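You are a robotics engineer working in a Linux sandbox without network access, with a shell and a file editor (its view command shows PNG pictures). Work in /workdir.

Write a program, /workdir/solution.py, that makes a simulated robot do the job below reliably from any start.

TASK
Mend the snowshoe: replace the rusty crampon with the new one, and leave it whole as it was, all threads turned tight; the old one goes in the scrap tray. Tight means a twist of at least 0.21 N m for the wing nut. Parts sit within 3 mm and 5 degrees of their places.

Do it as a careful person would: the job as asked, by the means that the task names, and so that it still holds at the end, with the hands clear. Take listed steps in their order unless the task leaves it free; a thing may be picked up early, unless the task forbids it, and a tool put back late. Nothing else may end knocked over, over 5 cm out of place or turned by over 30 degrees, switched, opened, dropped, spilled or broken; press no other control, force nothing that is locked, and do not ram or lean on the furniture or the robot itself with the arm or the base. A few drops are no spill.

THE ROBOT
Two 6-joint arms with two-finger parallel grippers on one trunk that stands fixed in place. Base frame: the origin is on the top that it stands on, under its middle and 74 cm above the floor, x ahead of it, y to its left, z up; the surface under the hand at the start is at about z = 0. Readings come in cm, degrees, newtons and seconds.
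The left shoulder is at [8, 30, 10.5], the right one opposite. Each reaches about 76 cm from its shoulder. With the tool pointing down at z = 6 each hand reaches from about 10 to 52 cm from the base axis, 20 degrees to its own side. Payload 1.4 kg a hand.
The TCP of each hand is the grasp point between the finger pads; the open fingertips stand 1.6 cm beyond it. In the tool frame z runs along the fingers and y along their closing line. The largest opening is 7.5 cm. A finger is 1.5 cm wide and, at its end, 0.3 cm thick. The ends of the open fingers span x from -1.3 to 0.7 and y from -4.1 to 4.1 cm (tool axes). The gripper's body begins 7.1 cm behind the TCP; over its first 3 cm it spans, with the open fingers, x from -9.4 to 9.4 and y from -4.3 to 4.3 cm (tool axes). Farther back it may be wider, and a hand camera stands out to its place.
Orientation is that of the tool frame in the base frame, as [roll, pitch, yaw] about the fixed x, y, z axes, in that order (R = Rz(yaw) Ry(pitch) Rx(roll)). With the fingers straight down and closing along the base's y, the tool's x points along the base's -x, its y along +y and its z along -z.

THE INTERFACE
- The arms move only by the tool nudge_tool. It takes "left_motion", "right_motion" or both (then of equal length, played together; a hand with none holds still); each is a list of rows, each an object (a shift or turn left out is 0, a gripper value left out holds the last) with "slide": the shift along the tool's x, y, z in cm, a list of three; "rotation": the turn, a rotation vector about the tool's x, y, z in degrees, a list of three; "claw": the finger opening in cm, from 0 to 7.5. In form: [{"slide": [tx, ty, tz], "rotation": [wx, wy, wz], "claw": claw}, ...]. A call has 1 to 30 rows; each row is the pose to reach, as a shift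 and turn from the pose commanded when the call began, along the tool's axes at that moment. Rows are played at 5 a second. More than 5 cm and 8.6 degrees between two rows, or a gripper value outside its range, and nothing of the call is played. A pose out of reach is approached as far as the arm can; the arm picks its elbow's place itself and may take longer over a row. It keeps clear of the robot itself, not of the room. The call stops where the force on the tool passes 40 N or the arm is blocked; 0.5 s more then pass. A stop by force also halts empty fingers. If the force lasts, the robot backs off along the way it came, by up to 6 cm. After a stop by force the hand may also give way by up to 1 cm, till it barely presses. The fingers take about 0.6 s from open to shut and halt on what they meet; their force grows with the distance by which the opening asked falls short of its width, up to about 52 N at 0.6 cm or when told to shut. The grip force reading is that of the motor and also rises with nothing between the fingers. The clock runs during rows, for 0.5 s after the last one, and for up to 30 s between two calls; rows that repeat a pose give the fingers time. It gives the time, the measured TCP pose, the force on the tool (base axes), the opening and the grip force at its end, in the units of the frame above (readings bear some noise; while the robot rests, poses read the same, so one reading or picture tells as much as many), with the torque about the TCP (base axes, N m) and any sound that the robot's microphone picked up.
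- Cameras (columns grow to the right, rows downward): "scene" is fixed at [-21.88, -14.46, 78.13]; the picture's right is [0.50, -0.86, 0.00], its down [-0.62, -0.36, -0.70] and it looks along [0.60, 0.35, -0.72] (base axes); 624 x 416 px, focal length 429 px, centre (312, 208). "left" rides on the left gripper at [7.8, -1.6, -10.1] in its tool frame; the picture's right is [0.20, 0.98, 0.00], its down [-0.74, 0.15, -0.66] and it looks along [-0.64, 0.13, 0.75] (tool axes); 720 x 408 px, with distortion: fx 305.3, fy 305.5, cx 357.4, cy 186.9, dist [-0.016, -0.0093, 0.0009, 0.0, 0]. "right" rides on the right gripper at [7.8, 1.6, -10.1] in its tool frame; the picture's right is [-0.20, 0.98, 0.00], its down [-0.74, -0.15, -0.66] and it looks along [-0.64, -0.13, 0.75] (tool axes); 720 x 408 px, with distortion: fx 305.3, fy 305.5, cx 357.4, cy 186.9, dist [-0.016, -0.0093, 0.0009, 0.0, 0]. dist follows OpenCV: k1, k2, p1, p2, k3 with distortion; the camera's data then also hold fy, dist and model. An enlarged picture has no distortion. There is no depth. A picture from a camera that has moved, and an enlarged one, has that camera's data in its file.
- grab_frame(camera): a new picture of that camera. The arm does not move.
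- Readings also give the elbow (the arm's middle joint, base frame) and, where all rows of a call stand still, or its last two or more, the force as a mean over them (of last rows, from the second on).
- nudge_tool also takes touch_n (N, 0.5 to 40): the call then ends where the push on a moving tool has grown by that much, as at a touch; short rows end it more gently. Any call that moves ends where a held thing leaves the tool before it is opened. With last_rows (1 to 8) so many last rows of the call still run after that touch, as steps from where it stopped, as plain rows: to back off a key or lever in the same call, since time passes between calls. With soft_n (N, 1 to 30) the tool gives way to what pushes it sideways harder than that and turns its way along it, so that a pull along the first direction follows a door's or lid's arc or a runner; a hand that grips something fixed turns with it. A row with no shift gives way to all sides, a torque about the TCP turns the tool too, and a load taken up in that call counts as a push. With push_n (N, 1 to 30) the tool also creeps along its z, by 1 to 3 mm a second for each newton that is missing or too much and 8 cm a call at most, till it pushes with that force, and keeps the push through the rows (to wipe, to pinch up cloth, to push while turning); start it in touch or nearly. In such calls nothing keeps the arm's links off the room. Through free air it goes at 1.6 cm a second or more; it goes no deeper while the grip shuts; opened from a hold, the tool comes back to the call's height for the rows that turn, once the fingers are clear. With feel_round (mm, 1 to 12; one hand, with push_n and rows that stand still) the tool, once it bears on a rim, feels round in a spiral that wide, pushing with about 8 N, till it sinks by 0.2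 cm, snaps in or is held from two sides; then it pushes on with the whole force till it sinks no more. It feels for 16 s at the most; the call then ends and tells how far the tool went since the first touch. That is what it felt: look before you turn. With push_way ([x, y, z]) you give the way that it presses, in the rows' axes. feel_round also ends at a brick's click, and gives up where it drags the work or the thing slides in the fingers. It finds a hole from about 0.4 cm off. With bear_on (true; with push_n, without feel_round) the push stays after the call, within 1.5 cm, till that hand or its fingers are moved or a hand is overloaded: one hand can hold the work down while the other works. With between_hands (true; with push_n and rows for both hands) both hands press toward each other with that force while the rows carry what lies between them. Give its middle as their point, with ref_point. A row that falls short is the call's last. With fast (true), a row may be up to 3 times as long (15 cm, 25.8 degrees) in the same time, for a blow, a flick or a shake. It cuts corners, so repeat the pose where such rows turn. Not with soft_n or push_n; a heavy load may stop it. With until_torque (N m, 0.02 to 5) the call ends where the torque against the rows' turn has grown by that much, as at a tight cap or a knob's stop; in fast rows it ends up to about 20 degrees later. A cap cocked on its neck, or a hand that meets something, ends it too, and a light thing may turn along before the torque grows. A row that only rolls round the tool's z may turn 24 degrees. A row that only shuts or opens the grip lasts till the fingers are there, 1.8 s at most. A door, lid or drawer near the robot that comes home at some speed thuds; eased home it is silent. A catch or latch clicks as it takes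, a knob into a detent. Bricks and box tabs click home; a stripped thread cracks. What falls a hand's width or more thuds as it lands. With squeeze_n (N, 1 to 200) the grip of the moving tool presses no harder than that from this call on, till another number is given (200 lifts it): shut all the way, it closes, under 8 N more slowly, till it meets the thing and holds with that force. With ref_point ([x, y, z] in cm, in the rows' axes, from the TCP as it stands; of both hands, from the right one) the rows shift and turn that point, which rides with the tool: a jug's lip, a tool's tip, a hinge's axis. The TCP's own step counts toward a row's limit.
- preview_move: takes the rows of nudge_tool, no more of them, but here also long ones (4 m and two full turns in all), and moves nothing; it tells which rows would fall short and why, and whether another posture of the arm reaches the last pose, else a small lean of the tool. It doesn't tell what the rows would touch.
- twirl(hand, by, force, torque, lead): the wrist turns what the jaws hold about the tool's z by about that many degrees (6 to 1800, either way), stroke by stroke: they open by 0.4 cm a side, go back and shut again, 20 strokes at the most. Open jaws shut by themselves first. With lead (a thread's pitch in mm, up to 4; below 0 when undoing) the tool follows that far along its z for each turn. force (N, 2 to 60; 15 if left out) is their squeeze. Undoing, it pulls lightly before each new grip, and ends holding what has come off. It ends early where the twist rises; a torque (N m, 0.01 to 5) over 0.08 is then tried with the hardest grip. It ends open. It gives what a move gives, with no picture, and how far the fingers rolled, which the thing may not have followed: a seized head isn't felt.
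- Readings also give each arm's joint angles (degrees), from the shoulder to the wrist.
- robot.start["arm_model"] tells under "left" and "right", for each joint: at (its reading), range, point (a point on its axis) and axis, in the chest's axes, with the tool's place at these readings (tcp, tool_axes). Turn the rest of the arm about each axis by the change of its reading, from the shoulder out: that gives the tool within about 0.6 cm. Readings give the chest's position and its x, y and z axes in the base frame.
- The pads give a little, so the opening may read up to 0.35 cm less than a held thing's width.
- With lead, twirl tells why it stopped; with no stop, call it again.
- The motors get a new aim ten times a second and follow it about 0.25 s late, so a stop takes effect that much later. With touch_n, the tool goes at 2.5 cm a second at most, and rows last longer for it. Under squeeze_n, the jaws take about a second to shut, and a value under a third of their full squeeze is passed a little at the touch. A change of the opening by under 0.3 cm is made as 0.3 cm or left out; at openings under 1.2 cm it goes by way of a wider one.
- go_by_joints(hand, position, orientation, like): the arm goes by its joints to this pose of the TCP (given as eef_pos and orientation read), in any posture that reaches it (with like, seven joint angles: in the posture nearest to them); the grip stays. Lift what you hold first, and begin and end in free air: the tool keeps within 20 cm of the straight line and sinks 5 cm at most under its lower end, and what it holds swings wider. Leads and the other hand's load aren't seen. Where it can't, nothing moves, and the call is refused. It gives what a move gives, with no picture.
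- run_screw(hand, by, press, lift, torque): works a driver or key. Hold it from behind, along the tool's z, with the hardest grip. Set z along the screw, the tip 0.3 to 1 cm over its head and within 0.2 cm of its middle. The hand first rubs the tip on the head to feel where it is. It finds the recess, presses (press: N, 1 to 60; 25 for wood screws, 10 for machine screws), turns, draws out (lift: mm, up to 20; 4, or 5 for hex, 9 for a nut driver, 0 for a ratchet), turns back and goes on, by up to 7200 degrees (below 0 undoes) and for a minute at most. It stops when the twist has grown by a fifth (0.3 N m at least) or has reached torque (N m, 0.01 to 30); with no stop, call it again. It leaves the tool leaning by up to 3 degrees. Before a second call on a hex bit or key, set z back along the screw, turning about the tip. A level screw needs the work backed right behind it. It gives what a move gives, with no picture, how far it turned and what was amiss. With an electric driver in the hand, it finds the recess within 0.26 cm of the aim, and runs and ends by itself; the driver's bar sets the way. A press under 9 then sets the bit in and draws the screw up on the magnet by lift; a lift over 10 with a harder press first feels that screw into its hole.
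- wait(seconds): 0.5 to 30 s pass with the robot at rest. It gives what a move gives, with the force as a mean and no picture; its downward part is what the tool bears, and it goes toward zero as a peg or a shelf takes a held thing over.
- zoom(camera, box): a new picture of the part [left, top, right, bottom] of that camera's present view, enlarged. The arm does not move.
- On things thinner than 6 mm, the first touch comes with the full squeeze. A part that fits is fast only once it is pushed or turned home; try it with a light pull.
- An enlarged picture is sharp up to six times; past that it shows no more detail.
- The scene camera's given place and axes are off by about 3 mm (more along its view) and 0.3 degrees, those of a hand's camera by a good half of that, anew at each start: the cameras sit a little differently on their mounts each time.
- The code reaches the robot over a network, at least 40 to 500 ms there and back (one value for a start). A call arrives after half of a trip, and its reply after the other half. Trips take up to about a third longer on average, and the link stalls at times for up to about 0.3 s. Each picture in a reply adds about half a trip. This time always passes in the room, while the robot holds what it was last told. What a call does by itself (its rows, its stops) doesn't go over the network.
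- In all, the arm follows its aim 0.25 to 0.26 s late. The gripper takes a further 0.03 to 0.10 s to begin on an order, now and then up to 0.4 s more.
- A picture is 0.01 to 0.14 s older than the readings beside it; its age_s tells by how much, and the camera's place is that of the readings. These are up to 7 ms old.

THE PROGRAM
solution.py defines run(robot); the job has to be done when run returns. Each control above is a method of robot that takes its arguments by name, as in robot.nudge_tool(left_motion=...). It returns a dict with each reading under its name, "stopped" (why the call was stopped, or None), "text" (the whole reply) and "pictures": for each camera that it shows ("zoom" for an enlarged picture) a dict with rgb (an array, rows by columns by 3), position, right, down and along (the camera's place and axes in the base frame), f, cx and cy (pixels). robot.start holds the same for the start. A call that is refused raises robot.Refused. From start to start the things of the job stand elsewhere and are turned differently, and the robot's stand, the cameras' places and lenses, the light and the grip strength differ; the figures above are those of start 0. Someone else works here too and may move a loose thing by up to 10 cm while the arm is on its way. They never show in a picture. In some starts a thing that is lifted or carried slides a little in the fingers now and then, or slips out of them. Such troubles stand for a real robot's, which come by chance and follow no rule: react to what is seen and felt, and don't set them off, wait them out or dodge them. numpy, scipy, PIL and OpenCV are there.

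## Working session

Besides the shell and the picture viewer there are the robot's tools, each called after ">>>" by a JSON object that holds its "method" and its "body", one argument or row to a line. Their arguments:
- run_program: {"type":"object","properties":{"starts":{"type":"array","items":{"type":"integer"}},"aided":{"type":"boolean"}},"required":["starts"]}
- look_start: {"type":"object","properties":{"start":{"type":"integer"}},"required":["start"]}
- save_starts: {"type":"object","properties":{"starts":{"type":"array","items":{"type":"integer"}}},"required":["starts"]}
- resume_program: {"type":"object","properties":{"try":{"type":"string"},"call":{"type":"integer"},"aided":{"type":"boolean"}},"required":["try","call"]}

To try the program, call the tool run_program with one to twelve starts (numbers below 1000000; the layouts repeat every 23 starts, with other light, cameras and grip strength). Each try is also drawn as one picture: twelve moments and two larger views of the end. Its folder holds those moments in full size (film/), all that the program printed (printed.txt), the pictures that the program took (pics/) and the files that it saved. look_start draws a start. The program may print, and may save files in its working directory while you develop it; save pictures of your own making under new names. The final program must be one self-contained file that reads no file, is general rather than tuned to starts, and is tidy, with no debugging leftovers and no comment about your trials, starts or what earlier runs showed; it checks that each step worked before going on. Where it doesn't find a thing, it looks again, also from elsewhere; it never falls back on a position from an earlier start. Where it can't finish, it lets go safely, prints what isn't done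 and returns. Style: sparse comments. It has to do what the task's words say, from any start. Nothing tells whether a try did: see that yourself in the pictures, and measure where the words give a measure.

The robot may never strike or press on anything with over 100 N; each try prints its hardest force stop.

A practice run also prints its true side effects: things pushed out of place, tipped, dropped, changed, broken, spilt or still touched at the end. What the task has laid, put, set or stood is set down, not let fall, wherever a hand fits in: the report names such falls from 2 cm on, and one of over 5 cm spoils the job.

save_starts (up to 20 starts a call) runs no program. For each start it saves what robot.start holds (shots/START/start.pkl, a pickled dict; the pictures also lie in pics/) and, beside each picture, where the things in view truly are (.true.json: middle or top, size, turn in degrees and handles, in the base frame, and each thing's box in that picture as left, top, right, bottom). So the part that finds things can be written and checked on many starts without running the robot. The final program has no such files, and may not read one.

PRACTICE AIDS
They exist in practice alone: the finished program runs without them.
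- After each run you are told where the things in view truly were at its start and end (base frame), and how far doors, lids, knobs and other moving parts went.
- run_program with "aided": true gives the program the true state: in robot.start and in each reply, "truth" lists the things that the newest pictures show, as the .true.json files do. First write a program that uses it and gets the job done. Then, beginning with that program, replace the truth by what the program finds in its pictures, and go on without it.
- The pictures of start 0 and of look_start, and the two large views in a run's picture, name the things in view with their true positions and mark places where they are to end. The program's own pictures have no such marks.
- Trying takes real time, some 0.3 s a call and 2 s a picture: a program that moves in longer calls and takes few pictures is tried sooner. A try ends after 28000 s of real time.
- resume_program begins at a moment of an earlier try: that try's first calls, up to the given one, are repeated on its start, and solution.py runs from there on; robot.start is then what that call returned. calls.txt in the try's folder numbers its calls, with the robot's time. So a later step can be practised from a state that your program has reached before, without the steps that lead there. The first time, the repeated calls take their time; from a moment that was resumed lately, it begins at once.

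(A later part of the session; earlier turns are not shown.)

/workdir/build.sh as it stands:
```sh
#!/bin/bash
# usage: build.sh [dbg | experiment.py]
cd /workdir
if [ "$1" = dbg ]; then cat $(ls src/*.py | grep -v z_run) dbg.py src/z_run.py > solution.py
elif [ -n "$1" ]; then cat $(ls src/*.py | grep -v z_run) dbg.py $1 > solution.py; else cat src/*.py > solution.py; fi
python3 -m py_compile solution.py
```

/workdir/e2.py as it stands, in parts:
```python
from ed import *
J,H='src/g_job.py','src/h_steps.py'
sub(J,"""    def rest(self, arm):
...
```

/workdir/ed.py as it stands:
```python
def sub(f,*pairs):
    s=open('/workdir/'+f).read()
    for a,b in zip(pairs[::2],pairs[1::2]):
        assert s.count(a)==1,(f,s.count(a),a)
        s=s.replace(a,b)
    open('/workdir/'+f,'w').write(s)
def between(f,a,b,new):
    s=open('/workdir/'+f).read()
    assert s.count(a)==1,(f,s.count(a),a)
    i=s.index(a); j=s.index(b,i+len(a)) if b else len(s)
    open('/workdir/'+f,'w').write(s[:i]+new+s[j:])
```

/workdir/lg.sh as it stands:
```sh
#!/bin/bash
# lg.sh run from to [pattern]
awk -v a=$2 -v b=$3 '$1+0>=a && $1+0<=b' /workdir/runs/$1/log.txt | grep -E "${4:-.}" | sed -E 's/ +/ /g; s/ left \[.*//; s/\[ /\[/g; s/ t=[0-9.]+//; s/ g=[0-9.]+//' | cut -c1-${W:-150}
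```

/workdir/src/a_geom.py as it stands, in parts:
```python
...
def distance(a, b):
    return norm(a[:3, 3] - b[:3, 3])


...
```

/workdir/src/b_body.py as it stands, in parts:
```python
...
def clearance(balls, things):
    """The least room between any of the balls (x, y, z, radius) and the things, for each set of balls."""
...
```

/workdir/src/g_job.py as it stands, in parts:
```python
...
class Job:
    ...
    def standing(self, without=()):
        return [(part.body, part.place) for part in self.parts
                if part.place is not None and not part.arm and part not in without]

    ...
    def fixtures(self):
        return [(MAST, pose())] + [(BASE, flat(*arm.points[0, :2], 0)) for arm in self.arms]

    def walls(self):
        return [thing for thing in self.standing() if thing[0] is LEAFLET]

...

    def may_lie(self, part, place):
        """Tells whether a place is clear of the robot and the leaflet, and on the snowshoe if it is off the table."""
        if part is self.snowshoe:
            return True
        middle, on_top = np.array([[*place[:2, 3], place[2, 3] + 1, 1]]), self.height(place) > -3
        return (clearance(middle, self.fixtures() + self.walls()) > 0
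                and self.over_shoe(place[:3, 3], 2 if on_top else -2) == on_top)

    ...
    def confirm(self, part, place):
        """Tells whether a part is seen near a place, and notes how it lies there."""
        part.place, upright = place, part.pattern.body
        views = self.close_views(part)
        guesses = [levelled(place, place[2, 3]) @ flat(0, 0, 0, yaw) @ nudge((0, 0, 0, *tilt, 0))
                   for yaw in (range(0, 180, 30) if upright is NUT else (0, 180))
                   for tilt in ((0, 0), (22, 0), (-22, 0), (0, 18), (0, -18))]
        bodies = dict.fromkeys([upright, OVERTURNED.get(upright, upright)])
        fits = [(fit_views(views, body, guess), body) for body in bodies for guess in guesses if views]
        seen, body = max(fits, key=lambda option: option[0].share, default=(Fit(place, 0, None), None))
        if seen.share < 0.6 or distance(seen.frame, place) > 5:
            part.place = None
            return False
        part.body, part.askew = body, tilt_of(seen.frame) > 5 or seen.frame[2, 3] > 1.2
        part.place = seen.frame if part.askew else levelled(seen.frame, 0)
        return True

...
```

>>> {"method": "run_program", "body": {
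  "starts": [307,320,322,323,326,328,329,325],
  "aided": true
}}

```text
start 307: the program ran to its end; ended at 1931 s after 1230 calls; force stops 0; side effects: none; picture: runs/037_start307/film.png
truly, at the start (base frame, cm): crampon middle [15.3, -4.2, 1.1], turned -157.0 degrees; clamp bar middle [27.2, 15.2, 9.3], turned -135.0 degrees; wing nut middle [29.6, 17.6, 9.9], turned -135.0 degrees; wing nut middle [24.8, 12.8, 9.9], turned -135.0 degrees; rusty crampon middle [27.2, 15.2, 8.9], turned -135.0 degrees; scrap top [48.1, 50.2, 0.4], turned -151.0 degrees; snowshoe middle [31.1, 19.0, 6.0], turned -135.0 degrees; scrap tray middle [48.1, 50.2, 1.6], turned -151.0 degrees; leaflet middle [59.2, 5.0, 13.3], turned -136.0 degrees; leaflet middle [69.7, -20.2, 13.3], turned 45.0 degrees; long tube middle [67.6, -49.9, 8.3], turned 45.0 degrees
truly, at the end (base frame, cm): crampon middle [27.1, 15.2, 8.9], turned -135.0 degrees; clamp bar middle [27.0, 15.2, 9.3], turned -134.0 degrees; wing nut middle [31.9, 21.7, 8.0], turned 176.0 degrees; wing nut middle [24.7, 12.7, 9.9], turned -43.0 degrees; rusty crampon middle [48.5, 50.7, 1.5], turned 29.0 degrees; scrap top [48.1, 50.2, 0.4], turned -151.0 degrees; scrap tray middle [48.1, 50.2, 1.6], turned -151.0 degrees; snowshoe middle [30.9, 18.9, 6.0], turned -134.0 degrees
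DROP wing nut [ 3.3 -0.   4.1]
Trying again: the wing nut left the fingers.
DROP clamp bar [-19.5  -0.    2.7]
Trying again: the clamp bar left the fingers.
DROP wing nut [-9.2 -2.9  4.2]
Trying again: the wing nut left the fingers.
Trying again: the wing nut is not found.
Trying again: the wing nut is not found.
Trying again: the wing nut is not found.
Trying again: the wing nut is not found.
Trying again: the wing nut is not found.
Stopped the wing nut is not found 1 [0, 0, 0]

start 320: the program ran to its end; ended at 1417 s after 699 calls; force stops 0; side effects: none; picture: runs/037_start320/film.png
truly, at the start (base frame, cm): crampon middle [22.4, -12.2, 1.1], turned 31.0 degrees; clamp bar middle [33.5, 20.0, 9.3], turned -90.0 degrees; wing nut middle [33.5, 23.4, 9.9], turned -90.0 degrees; wing nut middle [33.5, 16.6, 9.9], turned -90.0 degrees; rusty crampon middle [33.5, 20.0, 8.9], turned -90.0 degrees; snowshoe middle [33.5, 25.4, 6.0], turned -90.0 degrees; leaflet middle [56.2, 19.8, 13.3], turned -100.0 degrees; scrap tray middle [29.9, 63.2, 1.6], turned -113.0 degrees
truly, at the end (base frame, cm): crampon middle [33.4, 19.8, 8.9], turned -91.0 degrees; clamp bar middle [33.4, 19.8, 9.3], turned 89.0 degrees; wing nut middle [33.5, 23.2, 9.9], turned 161.0 degrees; wing nut middle [33.4, 16.4, 9.9], turned 148.0 degrees; rusty crampon middle [30.1, 63.3, 1.5], turned 67.0 degrees; scrap top [29.9, 63.2, 0.4], turned -113.0 degrees; scrap tray middle [29.9, 63.2, 1.6], turned -113.0 degrees; snowshoe middle [33.5, 25.2, 6.0], turned -90.0 degrees; leaflet middle [56.2, 19.8, 13.3], turned -100.0 degrees
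DROP clamp bar [-19.6  -0.    2.2]
Trying again: the clamp bar left the fingers.
DROP wing nut [-9.2  2.9  1.3]
Trying again: the wing nut left the fingers.
DROP wing nut [-9.3 -3.   4.8]
Trying again: the wing nut left the fingers.
Done. [0, 0, 0]
twist [77.0, (0.2, 77.0), (0.36, 76.0), (0.45, 74.0), (0.41, 73.0), (0.44, 72.0), (0.4, 72.0)]
twist [68.0, (0.25, 67.0), (0.36, 65.0), (0.39, 64.0), (0.4, 62.0), (0.42, 60.0), (0.45, 59.0)]

start 322: the program ran to its end; ended at 806 s after 585 calls; force stops 0; side effects: none; picture: runs/037_start322/film.png
truly, at the start (base frame, cm): crampon middle [21.0, -9.7, 1.1], turned -108.0 degrees; clamp bar middle [30.7, 11.7, 9.3], turned -135.0 degrees; wing nut middle [33.2, 14.1, 9.9], turned -135.0 degrees; wing nut middle [28.3, 9.3, 9.9], turned -135.0 degrees; rusty crampon middle [30.8, 11.7, 8.9], turned -135.0 degrees; scrap top [63.9, 35.7, 0.4], turned -122.0 degrees; snowshoe middle [34.6, 15.4, 6.0], turned -135.0 degrees; scrap tray middle [63.9, 35.7, 1.6], turned -122.0 degrees; leaflet middle [56.2, -0.8, 13.3], turned -131.0 degrees; leaflet middle [73.3, -23.8, 13.3], turned 45.0 degrees; long tube middle [71.1, -53.5, 8.3], turned 45.0 degrees
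truly, at the end (base frame, cm): crampon middle [21.0, -9.7, 1.1], turned -108.0 degrees; clamp bar middle [29.6, 12.7, 9.6], turned -137.0 degrees; wing nut middle [35.0, 20.2, 8.5], turned 177.0 degrees; wing nut middle [39.1, 16.2, 8.5], turned 173.0 degrees; rusty crampon middle [30.4, 11.6, 8.9], turned -135.0 degrees; scrap top [63.9, 35.7, 0.4], turned -122.0 degrees; snowshoe middle [34.3, 15.4, 6.0], turned -135.0 degrees
DROP clamp bar [ 0.  -0.1  2.7]
Trying again: the clamp bar left the fingers.
Trying again: the clamp bar is not found.
Trying again: the clamp bar is not found.
Trying again: the clamp bar is not found.
Trying again: the clamp bar is not found.
Trying again: the clamp bar is not found.
Stopped the clamp bar is not found 6 [1, 1, 0]

start 323: the program ran to its end; ended at 1367 s after 801 calls; force stops 0; side effects: none; picture: runs/037_start323/film.png
truly, at the start (base frame, cm): crampon middle [29.9, -4.0, 1.1], turned -19.0 degrees; clamp bar middle [33.5, 20.0, 9.3], turned -90.0 degrees; wing nut middle [33.5, 23.4, 9.9], turned -90.0 degrees; wing nut middle [33.5, 16.6, 9.9], turned -90.0 degrees; rusty crampon middle [33.5, 20.0, 8.9], turned -90.0 degrees; snowshoe middle [33.5, 25.4, 6.0], turned -90.0 degrees; leaflet middle [56.8, 26.6, 13.3], turned -80.0 degrees; scrap tray middle [22.5, 60.8, 1.6], turned -112.0 degrees
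truly, at the end (base frame, cm): crampon middle [29.9, -4.0, 1.1], turned -19.0 degrees; clamp bar middle [33.4, 19.8, 9.3], turned -90.0 degrees; wing nut middle [23.5, 47.1, 1.3], turned -110.0 degrees; wing nut middle [33.4, 16.4, 9.9], turned -90.0 degrees; rusty crampon middle [33.4, 19.8, 8.9], turned -90.0 degrees; scrap top [22.5, 60.8, 0.4], turned -112.0 degrees; scrap tray middle [22.5, 60.8, 1.6], turned -112.0 degrees; snowshoe middle [33.4, 25.2, 6.0], turned -90.0 degrees; leaflet middle [56.8, 26.6, 13.3], turned -80.0 degrees
DROP wing nut [-3.5  0.   2.7]
Trying again: the wing nut left the fingers.
Trying again: the wing nut is not found.
Trying again: the wing nut is not found.
Trying again: the wing nut is not found.
Trying again: the wing nut is not found.
Trying again: the wing nut is not found.
Stopped the wing nut is not found 8 [0, 1, 1]

start 326: the program ran to its end; ended at 1432 s after 1079 calls; force stops 0; side effects: none; picture: runs/037_start326/film.png
truly, at the start (base frame, cm): crampon middle [27.2, -26.8, 1.1], turned -63.0 degrees; clamp bar middle [33.5, 10.0, 9.3], turned -90.0 degrees; wing nut middle [33.5, 13.4, 9.9], turned -90.0 degrees; wing nut middle [33.5, 6.6, 9.9], turned -90.0 degrees; rusty crampon middle [33.5, 10.0, 8.9], turned -90.0 degrees; scrap top [35.1, 49.5, 0.4], turned -120.0 degrees; snowshoe middle [33.5, 15.4, 6.0], turned -90.0 degrees; leaflet middle [57.2, 25.6, 13.3], turned -94.0 degrees; scrap tray middle [35.1, 49.5, 1.6], turned -120.0 degrees
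truly, at the end (base frame, cm): crampon middle [27.2, -26.8, 1.1], turned -63.0 degrees; clamp bar middle [33.3, 9.5, 9.3], turned -90.0 degrees; wing nut middle [30.5, 18.8, 8.5], turned 168.0 degrees; wing nut middle [27.6, 9.5, 8.4], turned -42.0 degrees; rusty crampon middle [33.3, 9.5, 8.9], turned -90.0 degrees; scrap top [35.1, 49.5, 0.4], turned -120.0 degrees; scrap tray middle [35.1, 49.5, 1.6], turned -120.0 degrees; snowshoe middle [33.4, 14.9, 6.0], turned -90.0 degrees; leaflet middle [57.2, 25.6, 13.3], turned -94.0 degrees
DROP wing nut [-2.1 -2.8  6.2]
Trying again: the wing nut left the fingers.
Trying again: the wing nut is not found.
Trying again: the wing nut is not found.
Trying again: the wing nut is not found.
Trying again: the wing nut is not found.
Trying again: the wing nut is not found.
Stopped the wing nut is not found 7 [1, 0, 1]

start 328: the program ran to its end; ended at 422 s after 219 calls; force stops 0; side effects: none; picture: runs/037_start328/film.png
truly, at the start (base frame, cm): crampon middle [15.8, -16.1, 1.1], turned 55.0 degrees; clamp bar middle [23.7, 4.6, 9.3], turned -135.0 degrees; wing nut middle [26.1, 7.0, 9.9], turned -135.0 degrees; wing nut middle [21.3, 2.2, 9.9], turned -135.0 degrees; rusty crampon middle [23.7, 4.6, 8.9], turned -135.0 degrees; scrap top [56.0, 32.3, 0.4], turned -148.0 degrees; scrap tray middle [56.0, 32.3, 1.6], turned -148.0 degrees; snowshoe middle [27.5, 8.4, 6.0], turned -135.0 degrees; leaflet middle [44.6, -18.1, 13.3], turned -128.0 degrees
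truly, at the end (base frame, cm): crampon middle [15.8, -16.1, 1.1], turned 55.0 degrees; clamp bar middle [23.5, 4.6, 9.3], turned -135.0 degrees; wing nut middle [24.5, 46.8, 1.3], turned -105.0 degrees; wing nut middle [21.1, 2.2, 9.9], turned -135.0 degrees; rusty crampon middle [23.5, 4.6, 8.9], turned -135.0 degrees; scrap top [56.0, 32.3, 0.4], turned -148.0 degrees; leaflet middle [44.6, -18.1, 13.3], turned -128.0 degrees; scrap tray middle [56.0, 32.3, 1.6], turned -148.0 degrees; snowshoe middle [27.3, 8.4, 6.0], turned -135.0 degrees
DROP wing nut [-3.6 -0.   2.7]
Trying again: the wing nut left the fingers.
Trying again: the wing nut is out of reach.
Trying again: the wing nut is out of reach.
Trying again: the wing nut is out of reach.
Trying again: the wing nut is out of reach.
Trying again: the wing nut is out of reach.
Stopped the wing nut is out of reach 8 [0, 1, 1]

start 329: the program ran to its end; ended at 1377 s after 630 calls; force stops 0; side effects: none; picture: runs/037_start329/film.png
truly, at the start (base frame, cm): crampon middle [21.0, -13.9, 1.1], turned 168.0 degrees; clamp bar middle [30.7, 11.7, 9.3], turned -135.0 degrees; wing nut middle [33.2, 14.1, 9.9], turned -135.0 degrees; wing nut middle [28.3, 9.3, 9.9], turned -135.0 degrees; rusty crampon middle [30.8, 11.7, 8.9], turned -135.0 degrees; scrap top [60.7, 43.4, 0.4], turned -169.0 degrees; snowshoe middle [34.6, 15.4, 6.0], turned -135.0 degrees; scrap tray middle [60.7, 43.4, 1.6], turned -169.0 degrees; leaflet middle [55.4, 0.9, 13.3], turned -147.0 degrees; leaflet middle [73.3, -23.8, 13.3], turned 45.0 degrees; long tube middle [71.1, -53.5, 8.3], turned 45.0 degrees
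truly, at the end (base frame, cm): crampon middle [30.4, 11.5, 8.9], turned -135.0 degrees; clamp bar middle [30.5, 11.6, 9.3], turned -135.0 degrees; wing nut middle [32.9, 13.9, 9.9], turned 124.0 degrees; wing nut middle [28.1, 9.1, 9.9], turned 126.0 degrees; rusty crampon middle [62.2, 43.6, 1.5], turned 11.0 degrees; scrap top [60.7, 43.4, 0.4], turned -169.0 degrees; snowshoe middle [34.4, 15.3, 6.0], turned -135.0 degrees; scrap tray middle [60.7, 43.4, 1.6], turned -169.0 degrees
DROP wing nut [-9.3  2.9  4.3]
Trying again: the wing nut left the fingers.
Done. [1, 0, 1]
twist [263.0, (0.17, 263.0), (0.42, 262.0), (0.43, 261.0), (0.46, 259.0)]
twist [271.0, (0.34, 270.0), (0.42, 268.0), (0.42, 265.0), (0.45, 263.0), (0.5, 262.0)]
not clear the left arm was stopped on its way: it fell short

start 325: the program ran to its end; ended at 1356 s after 606 calls; force stops 0; side effects: none; picture: runs/037_start325/film.png
truly, at the start (base frame, cm): crampon middle [39.3, -15.0, 1.1], turned 159.0 degrees; clamp bar middle [33.5, 20.0, 9.3], turned -90.0 degrees; wing nut middle [33.5, 23.4, 9.9], turned -90.0 degrees; wing nut middle [33.5, 16.6, 9.9], turned -90.0 degrees; rusty crampon middle [33.5, 20.0, 8.9], turned -90.0 degrees; scrap top [35.3, 59.6, 0.4], turned -69.0 degrees; snowshoe middle [33.5, 25.4, 6.0], turned -90.0 degrees; leaflet middle [60.3, 29.8, 13.3], turned -84.0 degrees; scrap tray middle [35.3, 59.6, 1.6], turned -69.0 degrees
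truly, at the end (base frame, cm): crampon middle [33.4, 19.2, 8.9], turned -90.0 degrees; clamp bar middle [33.4, 19.2, 9.3], turned -90.0 degrees; wing nut middle [33.5, 22.6, 9.9], turned 162.0 degrees; wing nut middle [33.4, 15.8, 9.9], turned 144.0 degrees; rusty crampon middle [35.6, 60.0, 1.5], turned -69.0 degrees; scrap top [35.3, 59.6, 0.4], turned -69.0 degrees; scrap tray middle [35.3, 59.6, 1.6], turned -69.0 degrees; snowshoe middle [33.5, 24.6, 6.0], turned -90.0 degrees; leaflet middle [60.3, 29.8, 13.3], turned -84.0 degrees
DROP wing nut [-9.4 -2.8  4.7]
Trying again: the wing nut left the fingers.
Done. [0, 1, 1]
twist [254.0, (0.24, 255.0), (0.43, 253.0), (0.46, 252.0)]
twist [244.0, (0.26, 243.0), (0.39, 241.0), (0.43, 239.0), (0.42, 236.0), (0.47, 235.0)]
```

```bash
cd /workdir && for s in 322 323 328; do R=037_start$s; N=$(grep -m1 DROP runs/$R/log.txt | awk '{print $1}'); echo "== $s drop at $N"; W=190 ./lg.sh $R $N $((N+125)) "spots|confirmed|hypothesis|found|!! (drag|locate)" | awk '/hypothesis/{n++; if(n>3) next} !/hypothesis/{n=0} {print}' | head -24; done; echo; tail -12 runs/037_start329/log.txt | sed -E 's/ +/ /g' | cut -c1-330
```

```text
== 322 drop at 220
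 233 spots [([44.2, 11.9, 42.0], 0.32), ([46.2, 13.9, 48.0], 0.3)]
 233 spots [([39.2, 7.9, 42.0], 0.31), ([43.7, 12.6, 48.0], 0.31)]
 233 spots [([31.2, 11.9, 42.0], 0.72), ([29.4, 10.6, 48.0], 0.59)]
 233 spots [([30.2, 11.9, 42.0], 0.84), ([31.9, 13.4, 36.0], 0.64)]
 245 hypothesis 0.53 up [-0.08 -0.37 0.92 -3.22 -40.58 171.48]
 245 hypothesis 0.53 up [-0.08 -0.37 0.93 26.65 -2.33 -3.83]
 245 confirmed False [30.18 11.86 9. 42. ] truly ([29.6, 12.7, 9.6], -137.0)
 257 confirmed False [32.18 13.61 7.3 48. ] truly ([29.6, 12.7, 9.6], -137.0)
 258 spots [([4.0, 28.5, 132.0], 0.32), ([35.8, 0.8, 24.0], 0.3)]
 259 spots [([27.0, 21.2, 42.0], 0.32), ([41.2, 8.5, 48.0], 0.31)]
 261 spots [([35.8, 0.8, 24.0], 0.3), ([65.5, 45.8, 24.0], 0.29)]
 262 spots [([12.0, -23.5, 102.0], 0.33), ([37.8, -15.8, 114.0], 0.3)]
 264 spots [([4.0, 28.5, 132.0], 0.32), ([21.8, 38.0, 84.0], 0.3)]
 265 spots [([40.5, 30.5, 24.0], 0.3), ([67.2, 45.5, 24.0], 0.28)]
 267 spots [([41.5, 43.5, 12.0], 0.32), ([39.5, 32.2, 36.0], 0.32)]
 268 spots [([50.5, 61.8, 66.0], 0.33), ([52.2, 60.8, 24.0], 0.31)]
 270 spots [([39.5, 32.2, 36.0], 0.32), ([4.0, 28.5, 132.0], 0.32)]
 271 spots [([40.8, 71.0, 66.0], 0.34), ([40.8, 69.2, 36.0], 0.32)]
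 274 spots [([39.5, 32.2, 36.0], 0.32), ([4.0, 28.5, 132.0], 0.32)]
 275 spots [([9.5, 22.2, 72.0], 0.34), ([21.2, 3.0, 138.0], 0.32)]
 277 spots [([39.5, 32.2, 36.0], 0.32), ([4.0, 28.5, 132.0], 0.32)]
 278 spots [([46.0, 5.5, 54.0], 0.33), ([45.5, 50.2, 54.0], 0.32)]
 280 spots [([39.5, 32.2, 36.0], 0.32), ([42.0, -38.5, 0.0], 0.32)]
 281 spots [([59.0, -32.8, 12.0], 0.34), ([60.8, -34.2, 162.0], 0.31)]
== 323 drop at 125
 142 confirmed False [32.68 23.34 9.8 -4.44] truly ([33.4, 16.4, 9.9], -90.0)
 150 spots [([50.4, 5.6, 120.0], 0.74), ([46.7, 30.3, 120.0], 0.66)]
 150 spots [([47.7, 10.1, 105.0], 0.51), ([46.9, 14.1, 105.0], 0.51)]
 150 spots [([40.4, 37.8, 45.0], 0.64), ([41.2, 30.6, 105.0], 0.5)]
 150 spots [([40.7, 41.1, 30.0], 0.63), ([38.9, 40.1, 30.0], 0.62)]
 162 confirmed False [40.43 37.84 7.3 45. ] truly ([33.4, 16.4, 9.9], -90.0)
 174 confirmed False [40.68 41.09 9. 30. ] truly ([33.4, 16.4, 9.9], -90.0)
 183 confirmed False [47.68 10.09 2.5 105. ] truly ([33.4, 16.4, 9.9], -90.0)
 184 spots [([51.5, 5.0, 0.0], 0.8), ([50.5, 5.8, 105.0], 0.79)]
 185 spots [([48.2, 22.2, 90.0], 0.66), ([48.5, 16.2, 90.0], 0.66)]
 187 spots [([51.5, 5.0, 0.0], 0.8), ([50.5, 5.8, 105.0], 0.79)]
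 188 spots [([25.2, -0.2, 150.0], 0.76), ([24.8, -0.8, 30.0], 0.75)]
 194 spots [([51.5, 5.0, 0.0], 0.8), ([50.5, 5.8, 105.0], 0.79)]
 195 spots [([51.8, 4.8, 150.0], 0.66), ([28.5, -1.5, 0.0], 0.64)]
 201 spots [([51.5, 5.0, 0.0], 0.8), ([50.5, 5.8, 105.0], 0.79)]
 202 spots [([50.2, 13.0, 30.0], 0.5), ([50.0, 15.5, 45.0], 0.5)]
 204 spots [([51.5, 5.0, 0.0], 0.8), ([50.8, 5.5, 120.0], 0.79)]
 205 spots [([38.2, 66.5, 0.0], 0.43), ([28.8, 62.2, 60.0], 0.41)]
 213 spots [([51.5, 5.0, 0.0], 0.8), ([50.5, 5.8, 105.0], 0.79)]
 214 spots [([68.5, 3.5, 120.0], 0.86), ([69.0, 2.8, 0.0], 0.8)]
 222 spots [([48.8, 17.0, 60.0], 0.69), ([48.8, 15.2, 105.0], 0.68)]
 223 spots [([74.8, 5.8, 120.0], 0.8), ([74.8, 5.2, 15.0], 0.79)]
 229 spots [([51.5, 5.0, 0.0], 0.8), ([50.8, 5.5, 120.0], 0.8)]
 230 spots [([43.0, -44.2, 165.0], 0.62), ([43.5, -40.0, 165.0], 0.6)]
== 328 drop at 105
 123 confirmed False [25.64 7.59 8.6 -39.58] truly ([21.1, 2.2, 9.9], -135.0)
 131 spots [([40.4, -8.4, 60.0], 0.62), ([41.1, -7.4, 150.0], 0.61)]
 131 spots [([9.6, 22.6, 90.0], 0.53), ([38.6, -6.7, 60.0], 0.46)]
 131 spots [([10.6, 19.1, 90.0], 0.39), ([20.9, 2.3, 165.0], 0.37)]
 131 spots [([20.4, 2.3, 60.0], 0.47), ([40.6, -0.4, 45.0], 0.43)]
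 140 confirmed False [9.64 22.59 2.5 90. ] truly ([21.1, 2.2, 9.9], -135.0)
 152 hypothesis 0.93 up [3.41 0.02 0.76 -0.24 -0.56 179.93]
 152 hypothesis 0.53 up [3.36 0.21 0.64 -1.95 11.43 -168.58]
 152 hypothesis 0.93 up [3.41 0.02 0.76 -0.24 -0.56 179.93]
 152 confirmed True [20.39 2.34 9. 60. ] up True [3.41 0.02 0.76 -0.24 -0.56 179.93] world [20.86 2.44 9.61] 45 truly ([21.1, 2.2, 9.9], -135.0)
 152 !! drag Lost('the wing nut is out of reach')
 166 hypothesis 0.93 up [3.41 0.01 0.78 -0.21 -0.12 179.95]
 166 hypothesis 0.93 up [3.41 0.01 0.78 -0.21 -0.12 179.95]
 166 hypothesis 0.93 up [3.4 0.01 0.78 -0.2 -0.12 179.95]
 166 confirmed True [20.87 2.43 8.6 45.11] up True [3.4 0.01 0.78 -0.2 -0.13 179.95] world [20.86 2.44 9.63] 45 truly ([21.1, 2.2, 9.9], -135.0)
 166 !! drag Lost('the wing nut is out of reach')
 179 hypothesis 0.92 up [3.41 0.01 0.79 -0.45 -0.09 179.91]
 179 hypothesis 0.92 up [3.41 0.01 0.79 -0.45 -0.09 179.91]
 179 hypothesis 0.92 up [3.41 0.01 0.79 -0.44 -0.09 179.91]
 179 confirmed True [20.86 2.44 8.6 45.13] up True [3.41 0.01 0.79 -0.44 -0.09 179.91] world [20.86 2.44 9.64] 45 truly ([21.1, 2.2, 9.9], -135.0)
 179 !! drag Lost('the wing nut is out of reach')
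 192 hypothesis 0.72 up [3.41 0.05 0.83 0.26 -0.41 179.66]
 192 hypothesis 0.67 up [3.41 0.07 0.83 -0.56 -0.07 179.83]
 192 hypothesis 0.7 up [3.41 0.07 0.83 -0.56 -0.07 179.84]

 618 clear_hand
 618 lift -0.81
 618 rest
 618 travel
 618 route 21 0.0 0.4
 619 . l 20 at [-22.14 -28.89 7.61] 116 lag [0. 0. 0. 0. 0. 0.] t=1376.5 F=[-0.5, -1.1, 1.6] T=[0.04, 0.01, 0.04] gap=3.86 g=0.0 roll=-55.1 it fell short 
 619 !! travel Unfinished('the left arm was stopped on its way: it fell short')
 619 !! rest Unfinished('the left arm was stopped on its way: it fell short')
 619 !! clear_hand Unfinished('the left arm was stopped on its way: it fell short')
 619 clear_hand right
 619 lift right -1.09
 619 rest right
```

```bash
cd /workdir && cat > e3.py <<'E'
from ed import *
J='src/g_job.py'
sub(J,"""    def may_lie(self, part, place):
""","""    def is_twin(self, part, place):
        return any(body is part.body and distance(place, known) < 1.7 for body, known in self.standing([part]))

    def may_lie(self, part, place):
""")
sub(J,"""        return (clearance(middle, self.fixtures() + self.walls()) > 0
""","""        return (clearance(middle, self.fixtures() + self.walls()) > 0 and not self.is_twin(part, place)
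""")
sub(J,"if seen.share < 0.6 or distance(seen.frame, place) > 5:","if seen.share < 0.6 or distance(seen.frame, place) > 5 or self.is_twin(part, seen.frame):")
E
python e3.py && ./build.sh dbg && grep -c leant runs/037_start307/log.txt
```

```text
0
```

>>> {"method": "run_program", "body": {
  "starts": [332,333,334,335,336,337,338,339,340,341,342,343]
}}

```text
start 332: the program ran to its end; ended at 1216 s after 605 calls; force stops 0; side effects: none; picture: runs/038_start332/film.png
truly, at the start (base frame, cm): crampon middle [9.4, -13.3, 1.1], turned 131.0 degrees; clamp bar middle [23.7, 4.6, 9.3], turned -135.0 degrees; wing nut middle [26.1, 7.0, 9.9], turned -135.0 degrees; wing nut middle [21.3, 2.2, 9.9], turned -135.0 degrees; rusty crampon middle [23.7, 4.6, 8.9], turned -135.0 degrees; scrap top [58.8, 28.4, 0.4], turned -142.0 degrees; scrap tray middle [58.8, 28.4, 1.6], turned -142.0 degrees; snowshoe middle [27.5, 8.4, 6.0], turned -135.0 degrees; leaflet middle [50.5, -7.2, 13.3], turned -137.0 degrees; leaflet middle [66.2, -30.9, 13.3], turned 45.0 degrees; long tube middle [64.1, -60.5, 8.3], turned 45.0 degrees
truly, at the end (base frame, cm): crampon middle [23.6, 4.7, 8.9], turned -134.0 degrees; clamp bar middle [23.7, 4.7, 9.3], turned -134.0 degrees; wing nut middle [26.1, 7.0, 9.9], turned 131.0 degrees; wing nut middle [21.3, 2.2, 9.9], turned 121.0 degrees; rusty crampon middle [58.8, 28.5, 1.5], turned -117.0 degrees; scrap top [58.8, 28.4, 0.4], turned -142.0 degrees; snowshoe middle [27.5, 8.4, 6.0], turned -134.0 degrees; scrap tray middle [58.8, 28.4, 1.6], turned -142.0 degrees
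Trying again: the wing nut is not seen on its stud.
The snowshoe is mended.

start 333: the program ran to its end; ended at 1202 s after 559 calls; force stops 0; side effects: none; picture: runs/038_start333/film.png
truly, at the start (base frame, cm): crampon middle [33.0, -22.2, 1.1], turned -15.0 degrees; clamp bar middle [33.5, 10.0, 9.3], turned -90.0 degrees; wing nut middle [33.5, 13.4, 9.9], turned -90.0 degrees; wing nut middle [33.5, 6.6, 9.9], turned -90.0 degrees; rusty crampon middle [33.5, 10.0, 8.9], turned -90.0 degrees; scrap top [28.6, 50.9, 0.4], turned -71.0 degrees; leaflet middle [55.6, 27.6, 13.3], turned -85.0 degrees; snowshoe middle [33.5, 15.4, 6.0], turned -90.0 degrees; scrap tray middle [28.6, 50.9, 1.6], turned -71.0 degrees
truly, at the end (base frame, cm): crampon middle [33.5, 9.8, 8.9], turned -89.0 degrees; clamp bar middle [33.3, 9.9, 9.3], turned -90.0 degrees; wing nut middle [33.4, 13.3, 9.9], turned 147.0 degrees; wing nut middle [33.4, 6.5, 9.9], turned 140.0 degrees; rusty crampon middle [28.4, 51.0, 1.5], turned 110.0 degrees; scrap top [28.6, 50.9, 0.4], turned -71.0 degrees; scrap tray middle [28.6, 50.9, 1.6], turned -71.0 degrees; snowshoe middle [33.4, 15.3, 6.0], turned -90.0 degrees; leaflet middle [55.6, 27.6, 13.3], turned -85.0 degrees
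The snowshoe is mended.

start 334: the program ran to its end; ended at 1321 s after 577 calls; force stops 0; side effects: none; picture: runs/038_start334/film.png
truly, at the start (base frame, cm): crampon middle [9.0, -14.5, 1.1], turned 84.0 degrees; clamp bar middle [27.2, 8.1, 9.3], turned -135.0 degrees; wing nut middle [29.6, 10.5, 9.9], turned -135.0 degrees; wing nut middle [24.8, 5.7, 9.9], turned -135.0 degrees; rusty crampon middle [27.2, 8.1, 8.9], turned -135.0 degrees; scrap top [60.4, 35.0, 0.4], turned -140.0 degrees; snowshoe middle [31.1, 11.9, 6.0], turned -135.0 degrees; scrap tray middle [60.4, 35.0, 1.6], turned -140.0 degrees; leaflet middle [69.7, -27.3, 13.3], turned 45.0 degrees; leaflet middle [58.0, 0.9, 13.3], turned -130.0 degrees; long tube middle [67.6, -57.0, 8.3], turned 45.0 degrees
truly, at the end (base frame, cm): crampon middle [27.2, 8.1, 8.9], turned -134.0 degrees; clamp bar middle [27.2, 7.9, 9.3], turned -134.0 degrees; wing nut middle [29.5, 10.5, 9.9], turned 139.0 degrees; wing nut middle [24.8, 5.6, 9.9], turned 129.0 degrees; rusty crampon middle [59.9, 33.9, 1.5], turned 66.0 degrees; scrap top [60.1, 34.8, 0.4], turned -140.0 degrees; snowshoe middle [31.0, 11.9, 6.0], turned -134.0 degrees; scrap tray middle [60.1, 34.8, 1.6], turned -140.0 degrees
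The snowshoe is mended.

start 335: the program ran to its end; ended at 1064 s after 548 calls; force stops 0; side effects: none; picture: runs/038_start335/film.png
truly, at the start (base frame, cm): crampon middle [14.9, -0.4, 1.1], turned 72.0 degrees; clamp bar middle [30.7, 18.7, 9.3], turned -135.0 degrees; wing nut middle [33.2, 21.2, 9.9], turned -135.0 degrees; wing nut middle [28.3, 16.3, 9.9], turned -135.0 degrees; rusty crampon middle [30.8, 18.7, 8.9], turned -135.0 degrees; snowshoe middle [34.6, 22.5, 6.0], turned -135.0 degrees; scrap tray middle [59.0, 46.0, 1.6], turned -123.0 degrees; leaflet middle [46.6, -3.2, 13.3], turned -121.0 degrees; long tube middle [71.1, -46.4, 8.3], turned 45.0 degrees; leaflet middle [73.3, -16.7, 13.3], turned 45.0 degrees; long tube middle [75.8, -51.1, 8.3], turned 45.0 degrees
truly, at the end (base frame, cm): crampon middle [30.2, 18.2, 8.9], turned -134.0 degrees; clamp bar middle [30.2, 18.2, 9.3], turned -134.0 degrees; wing nut middle [32.7, 20.7, 9.9], turned 164.0 degrees; wing nut middle [27.9, 15.8, 9.9], turned 152.0 degrees; rusty crampon middle [60.0, 46.4, 1.5], turned 83.0 degrees; scrap top [59.0, 46.0, 0.4], turned -123.0 degrees; snowshoe middle [34.1, 22.0, 6.0], turned -134.0 degrees; scrap tray middle [59.0, 46.0, 1.6], turned -123.0 degrees
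The snowshoe is mended.

start 336: the program ran to its end; ended at 1081 s after 550 calls; force stops 0; side effects: none; picture: runs/038_start336/film.png
truly, at the start (base frame, cm): crampon middle [39.3, -18.3, 1.1], turned 106.0 degrees; clamp bar middle [33.5, 10.0, 9.3], turned -90.0 degrees; wing nut middle [33.5, 13.4, 9.9], turned -90.0 degrees; wing nut middle [33.5, 6.6, 9.9], turned -90.0 degrees; rusty crampon middle [33.5, 10.0, 8.9], turned -90.0 degrees; snowshoe middle [33.5, 15.4, 6.0], turned -90.0 degrees; scrap tray middle [26.8, 50.0, 1.6], turned -97.0 degrees; leaflet middle [58.9, 7.0, 13.3], turned -103.0 degrees
truly, at the end (base frame, cm): crampon middle [33.6, 9.9, 8.9], turned -89.0 degrees; clamp bar middle [33.5, 10.0, 9.3], turned -89.0 degrees; wing nut middle [33.5, 13.3, 9.9], turned 147.0 degrees; wing nut middle [33.6, 6.5, 9.9], turned -40.0 degrees; rusty crampon middle [27.2, 50.3, 1.5], turned 84.0 degrees; scrap top [26.8, 50.0, 0.4], turned -97.0 degrees; scrap tray middle [26.8, 50.0, 1.6], turned -97.0 degrees; snowshoe middle [33.5, 15.3, 6.0], turned -89.0 degrees
The snowshoe is mended.

start 337: the program ran to its end; ended at 1079 s after 547 calls; force stops 0; side effects: none; picture: runs/038_start337/film.png
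truly, at the start (base frame, cm): crampon middle [8.9, -4.8, 1.1], turned -127.0 degrees; clamp bar middle [30.7, 11.7, 9.3], turned -135.0 degrees; wing nut middle [33.2, 14.1, 9.9], turned -135.0 degrees; wing nut middle [28.3, 9.3, 9.9], turned -135.0 degrees; rusty crampon middle [30.8, 11.7, 8.9], turned -135.0 degrees; scrap top [62.5, 40.3, 0.4], turned -125.0 degrees; snowshoe middle [34.6, 15.4, 6.0], turned -135.0 degrees; scrap tray middle [62.5, 40.3, 1.6], turned -125.0 degrees; leaflet middle [56.3, -1.1, 13.3], turned -149.0 degrees; leaflet middle [73.3, -23.8, 13.3], turned 45.0 degrees; long tube middle [71.1, -53.5, 8.3], turned 45.0 degrees
truly, at the end (base frame, cm): crampon middle [30.4, 11.4, 8.9], turned -134.0 degrees; clamp bar middle [30.5, 11.4, 9.3], turned -134.0 degrees; wing nut middle [32.8, 13.7, 9.9], turned 148.0 degrees; wing nut middle [28.1, 8.8, 9.9], turned 139.0 degrees; rusty crampon middle [63.1, 40.7, 1.5], turned -101.0 degrees; scrap top [62.5, 40.3, 0.4], turned -125.0 degrees; snowshoe middle [34.2, 15.1, 6.0], turned -134.0 degrees; scrap tray middle [62.5, 40.3, 1.6], turned -125.0 degrees
The snowshoe is mended.

start 338: the program ran to its end; ended at 1141 s after 532 calls; force stops 0; side effects: none; picture: runs/038_start338/film.png
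truly, at the start (base frame, cm): crampon middle [33.3, -7.7, 1.1], turned 141.0 degrees; clamp bar middle [33.5, 20.0, 9.3], turned -90.0 degrees; wing nut middle [33.5, 23.4, 9.9], turned -90.0 degrees; wing nut middle [33.5, 16.6, 9.9], turned -90.0 degrees; rusty crampon middle [33.5, 20.0, 8.9], turned -90.0 degrees; scrap top [36.5, 63.3, 0.4], turned -119.0 degrees; snowshoe middle [33.5, 25.4, 6.0], turned -90.0 degrees; leaflet middle [61.8, 25.2, 13.3], turned -91.0 degrees; scrap tray middle [36.5, 63.3, 1.6], turned -119.0 degrees
truly, at the end (base frame, cm): crampon middle [33.5, 19.9, 8.9], turned -90.0 degrees; clamp bar middle [33.5, 20.0, 9.3], turned -88.0 degrees; wing nut middle [33.5, 23.4, 9.9], turned 167.0 degrees; wing nut middle [33.6, 16.6, 9.9], turned 156.0 degrees; rusty crampon middle [37.1, 63.6, 1.5], turned 86.0 degrees; scrap top [36.5, 63.3, 0.4], turned -119.0 degrees; snowshoe middle [33.5, 25.4, 6.0], turned -89.0 degrees; scrap tray middle [36.5, 63.3, 1.6], turned -119.0 degrees; leaflet middle [61.8, 25.2, 13.3], turned -91.0 degrees
The snowshoe is mended.

start 339: the program ran to its end; ended at 1127 s after 556 calls; force stops 0; side effects: none; picture: runs/038_start339/film.png
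truly, at the start (base frame, cm): crampon middle [11.6, -8.7, 1.1], turned -112.0 degrees; clamp bar middle [30.7, 11.7, 9.3], turned -135.0 degrees; wing nut middle [33.2, 14.1, 9.9], turned -135.0 degrees; wing nut middle [28.3, 9.3, 9.9], turned -135.0 degrees; rusty crampon middle [30.8, 11.7, 8.9], turned -135.0 degrees; scrap top [55.5, 44.7, 0.4], turned -109.0 degrees; snowshoe middle [34.6, 15.4, 6.0], turned -135.0 degrees; scrap tray middle [55.5, 44.7, 1.6], turned -109.0 degrees; leaflet middle [53.8, -6.4, 13.3], turned -139.0 degrees; leaflet middle [73.3, -23.8, 13.3], turned 45.0 degrees; long tube middle [71.1, -53.5, 8.3], turned 45.0 degrees
truly, at the end (base frame, cm): crampon middle [30.5, 11.4, 8.9], turned -134.0 degrees; clamp bar middle [30.5, 11.5, 9.3], turned -134.0 degrees; wing nut middle [32.9, 13.8, 9.9], turned 149.0 degrees; wing nut middle [28.2, 8.9, 9.9], turned 139.0 degrees; rusty crampon middle [55.9, 45.1, 1.5], turned 83.0 degrees; scrap top [55.5, 44.7, 0.4], turned -109.0 degrees; snowshoe middle [34.3, 15.2, 6.0], turned -134.0 degrees; scrap tray middle [55.5, 44.7, 1.6], turned -109.0 degrees
The snowshoe is mended.

start 340: the program ran to its end; ended at 1426 s after 574 calls; force stops 0; side effects: none; picture: runs/038_start340/film.png
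truly, at the start (base frame, cm): crampon middle [38.2, -17.9, 1.1], turned 39.0 degrees; clamp bar middle [33.5, 10.0, 9.3], turned -90.0 degrees; wing nut middle [33.5, 13.4, 9.9], turned -90.0 degrees; wing nut middle [33.5, 6.6, 9.9], turned -90.0 degrees; rusty crampon middle [33.5, 10.0, 8.9], turned -90.0 degrees; scrap top [32.0, 48.8, 0.4], turned -84.0 degrees; snowshoe middle [33.5, 15.4, 6.0], turned -90.0 degrees; scrap tray middle [32.0, 48.8, 1.6], turned -84.0 degrees; leaflet middle [57.2, 12.1, 13.3], turned -83.0 degrees
truly, at the end (base frame, cm): crampon middle [33.5, 10.1, 8.9], turned -89.0 degrees; clamp bar middle [33.5, 10.1, 9.3], turned -89.0 degrees; wing nut middle [33.5, 13.5, 9.9], turned 146.0 degrees; wing nut middle [33.6, 6.7, 9.9], turned 140.0 degrees; rusty crampon middle [32.0, 49.0, 1.5], turned 96.0 degrees; scrap top [32.0, 48.8, 0.4], turned -84.0 degrees; scrap tray middle [32.0, 48.8, 1.6], turned -84.0 degrees; snowshoe middle [33.5, 15.5, 6.0], turned -89.0 degrees
The snowshoe is mended.

start 341: the program ran to its end; ended at 1199 s after 520 calls; force stops 0; side effects: none; picture: runs/038_start341/film.png
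truly, at the start (base frame, cm): crampon middle [14.9, 4.5, 1.1], turned -167.0 degrees; clamp bar middle [30.7, 18.7, 9.3], turned -135.0 degrees; wing nut middle [33.2, 21.2, 9.9], turned -135.0 degrees; wing nut middle [28.3, 16.3, 9.9], turned -135.0 degrees; rusty crampon middle [30.8, 18.7, 8.9], turned -135.0 degrees; snowshoe middle [34.6, 22.5, 6.0], turned -135.0 degrees; leaflet middle [44.3, -3.6, 13.3], turned -125.0 degrees; scrap tray middle [62.0, 44.3, 1.6], turned -165.0 degrees; leaflet middle [73.3, -16.7, 13.3], turned 45.0 degrees
truly, at the end (base frame, cm): crampon middle [30.8, 18.7, 8.9], turned -134.0 degrees; clamp bar middle [30.7, 18.6, 9.3], turned -133.0 degrees; wing nut middle [33.1, 21.1, 9.9], turned 162.0 degrees; wing nut middle [28.3, 16.2, 9.9], turned 150.0 degrees; rusty crampon middle [63.0, 44.7, 1.5], turned -11.0 degrees; scrap top [62.0, 44.3, 0.4], turned -165.0 degrees; snowshoe middle [34.5, 22.5, 6.0], turned -134.0 degrees; scrap tray middle [62.0, 44.3, 1.6], turned -165.0 degrees
The snowshoe is mended.

start 342: the program ran to its end; ended at 1172 s after 575 calls; force stops 0; side effects: none; picture: runs/038_start342/film.png
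truly, at the start (base frame, cm): crampon middle [22.6, -21.5, 1.1], turned 127.0 degrees; clamp bar middle [23.7, 4.6, 9.3], turned -135.0 degrees; wing nut middle [26.1, 7.0, 9.9], turned -135.0 degrees; wing nut middle [21.3, 2.2, 9.9], turned -135.0 degrees; rusty crampon middle [23.7, 4.6, 8.9], turned -135.0 degrees; scrap top [44.2, 37.9, 0.4], turned -141.0 degrees; scrap tray middle [44.2, 37.9, 1.6], turned -141.0 degrees; snowshoe middle [27.5, 8.4, 6.0], turned -135.0 degrees; leaflet middle [66.2, -30.9, 13.3], turned 45.0 degrees; leaflet middle [51.1, -5.0, 13.3], turned -146.0 degrees; long tube middle [64.1, -60.5, 8.3], turned 45.0 degrees
truly, at the end (base frame, cm): crampon middle [23.6, 4.5, 8.9], turned -134.0 degrees; clamp bar middle [23.5, 4.5, 9.3], turned -134.0 degrees; wing nut middle [26.0, 6.9, 9.9], turned 130.0 degrees; wing nut middle [21.2, 2.0, 9.9], turned 124.0 degrees; rusty crampon middle [43.1, 37.0, 1.5], turned 40.0 degrees; scrap top [44.2, 37.9, 0.4], turned -141.0 degrees; scrap tray middle [44.2, 37.9, 1.6], turned -141.0 degrees; snowshoe middle [27.4, 8.3, 6.0], turned -134.0 degrees; long tube middle [64.1, -60.5, 8.3], turned 45.0 degrees
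Trying again: the new crampon left the fingers.
The snowshoe is mended.

start 343: the program ran to its end; ended at 1310 s after 554 calls; force stops 0; side effects: none; picture: runs/038_start343/film.png
truly, at the start (base frame, cm): crampon middle [22.4, -12.2, 1.1], turned 31.0 degrees; clamp bar middle [33.5, 20.0, 9.3], turned -90.0 degrees; wing nut middle [33.5, 23.4, 9.9], turned -90.0 degrees; wing nut middle [33.5, 16.6, 9.9], turned -90.0 degrees; rusty crampon middle [33.5, 20.0, 8.9], turned -90.0 degrees; snowshoe middle [33.5, 25.4, 6.0], turned -90.0 degrees; leaflet middle [56.2, 19.8, 13.3], turned -100.0 degrees; scrap tray middle [29.9, 63.2, 1.6], turned -113.0 degrees
truly, at the end (base frame, cm): crampon middle [33.6, 19.7, 8.9], turned -89.0 degrees; clamp bar middle [33.6, 19.8, 9.3], turned -89.0 degrees; wing nut middle [33.5, 23.1, 9.9], turned 167.0 degrees; wing nut middle [33.6, 16.3, 9.9], turned 157.0 degrees; rusty crampon middle [29.9, 63.3, 1.5], turned 78.0 degrees; scrap top [29.9, 63.2, 0.4], turned -114.0 degrees; scrap tray middle [29.9, 63.2, 1.6], turned -114.0 degrees; snowshoe middle [33.5, 25.1, 6.0], turned -89.0 degrees; leaflet middle [56.2, 19.8, 13.3], turned -100.0 degrees
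The snowshoe is mended.
```

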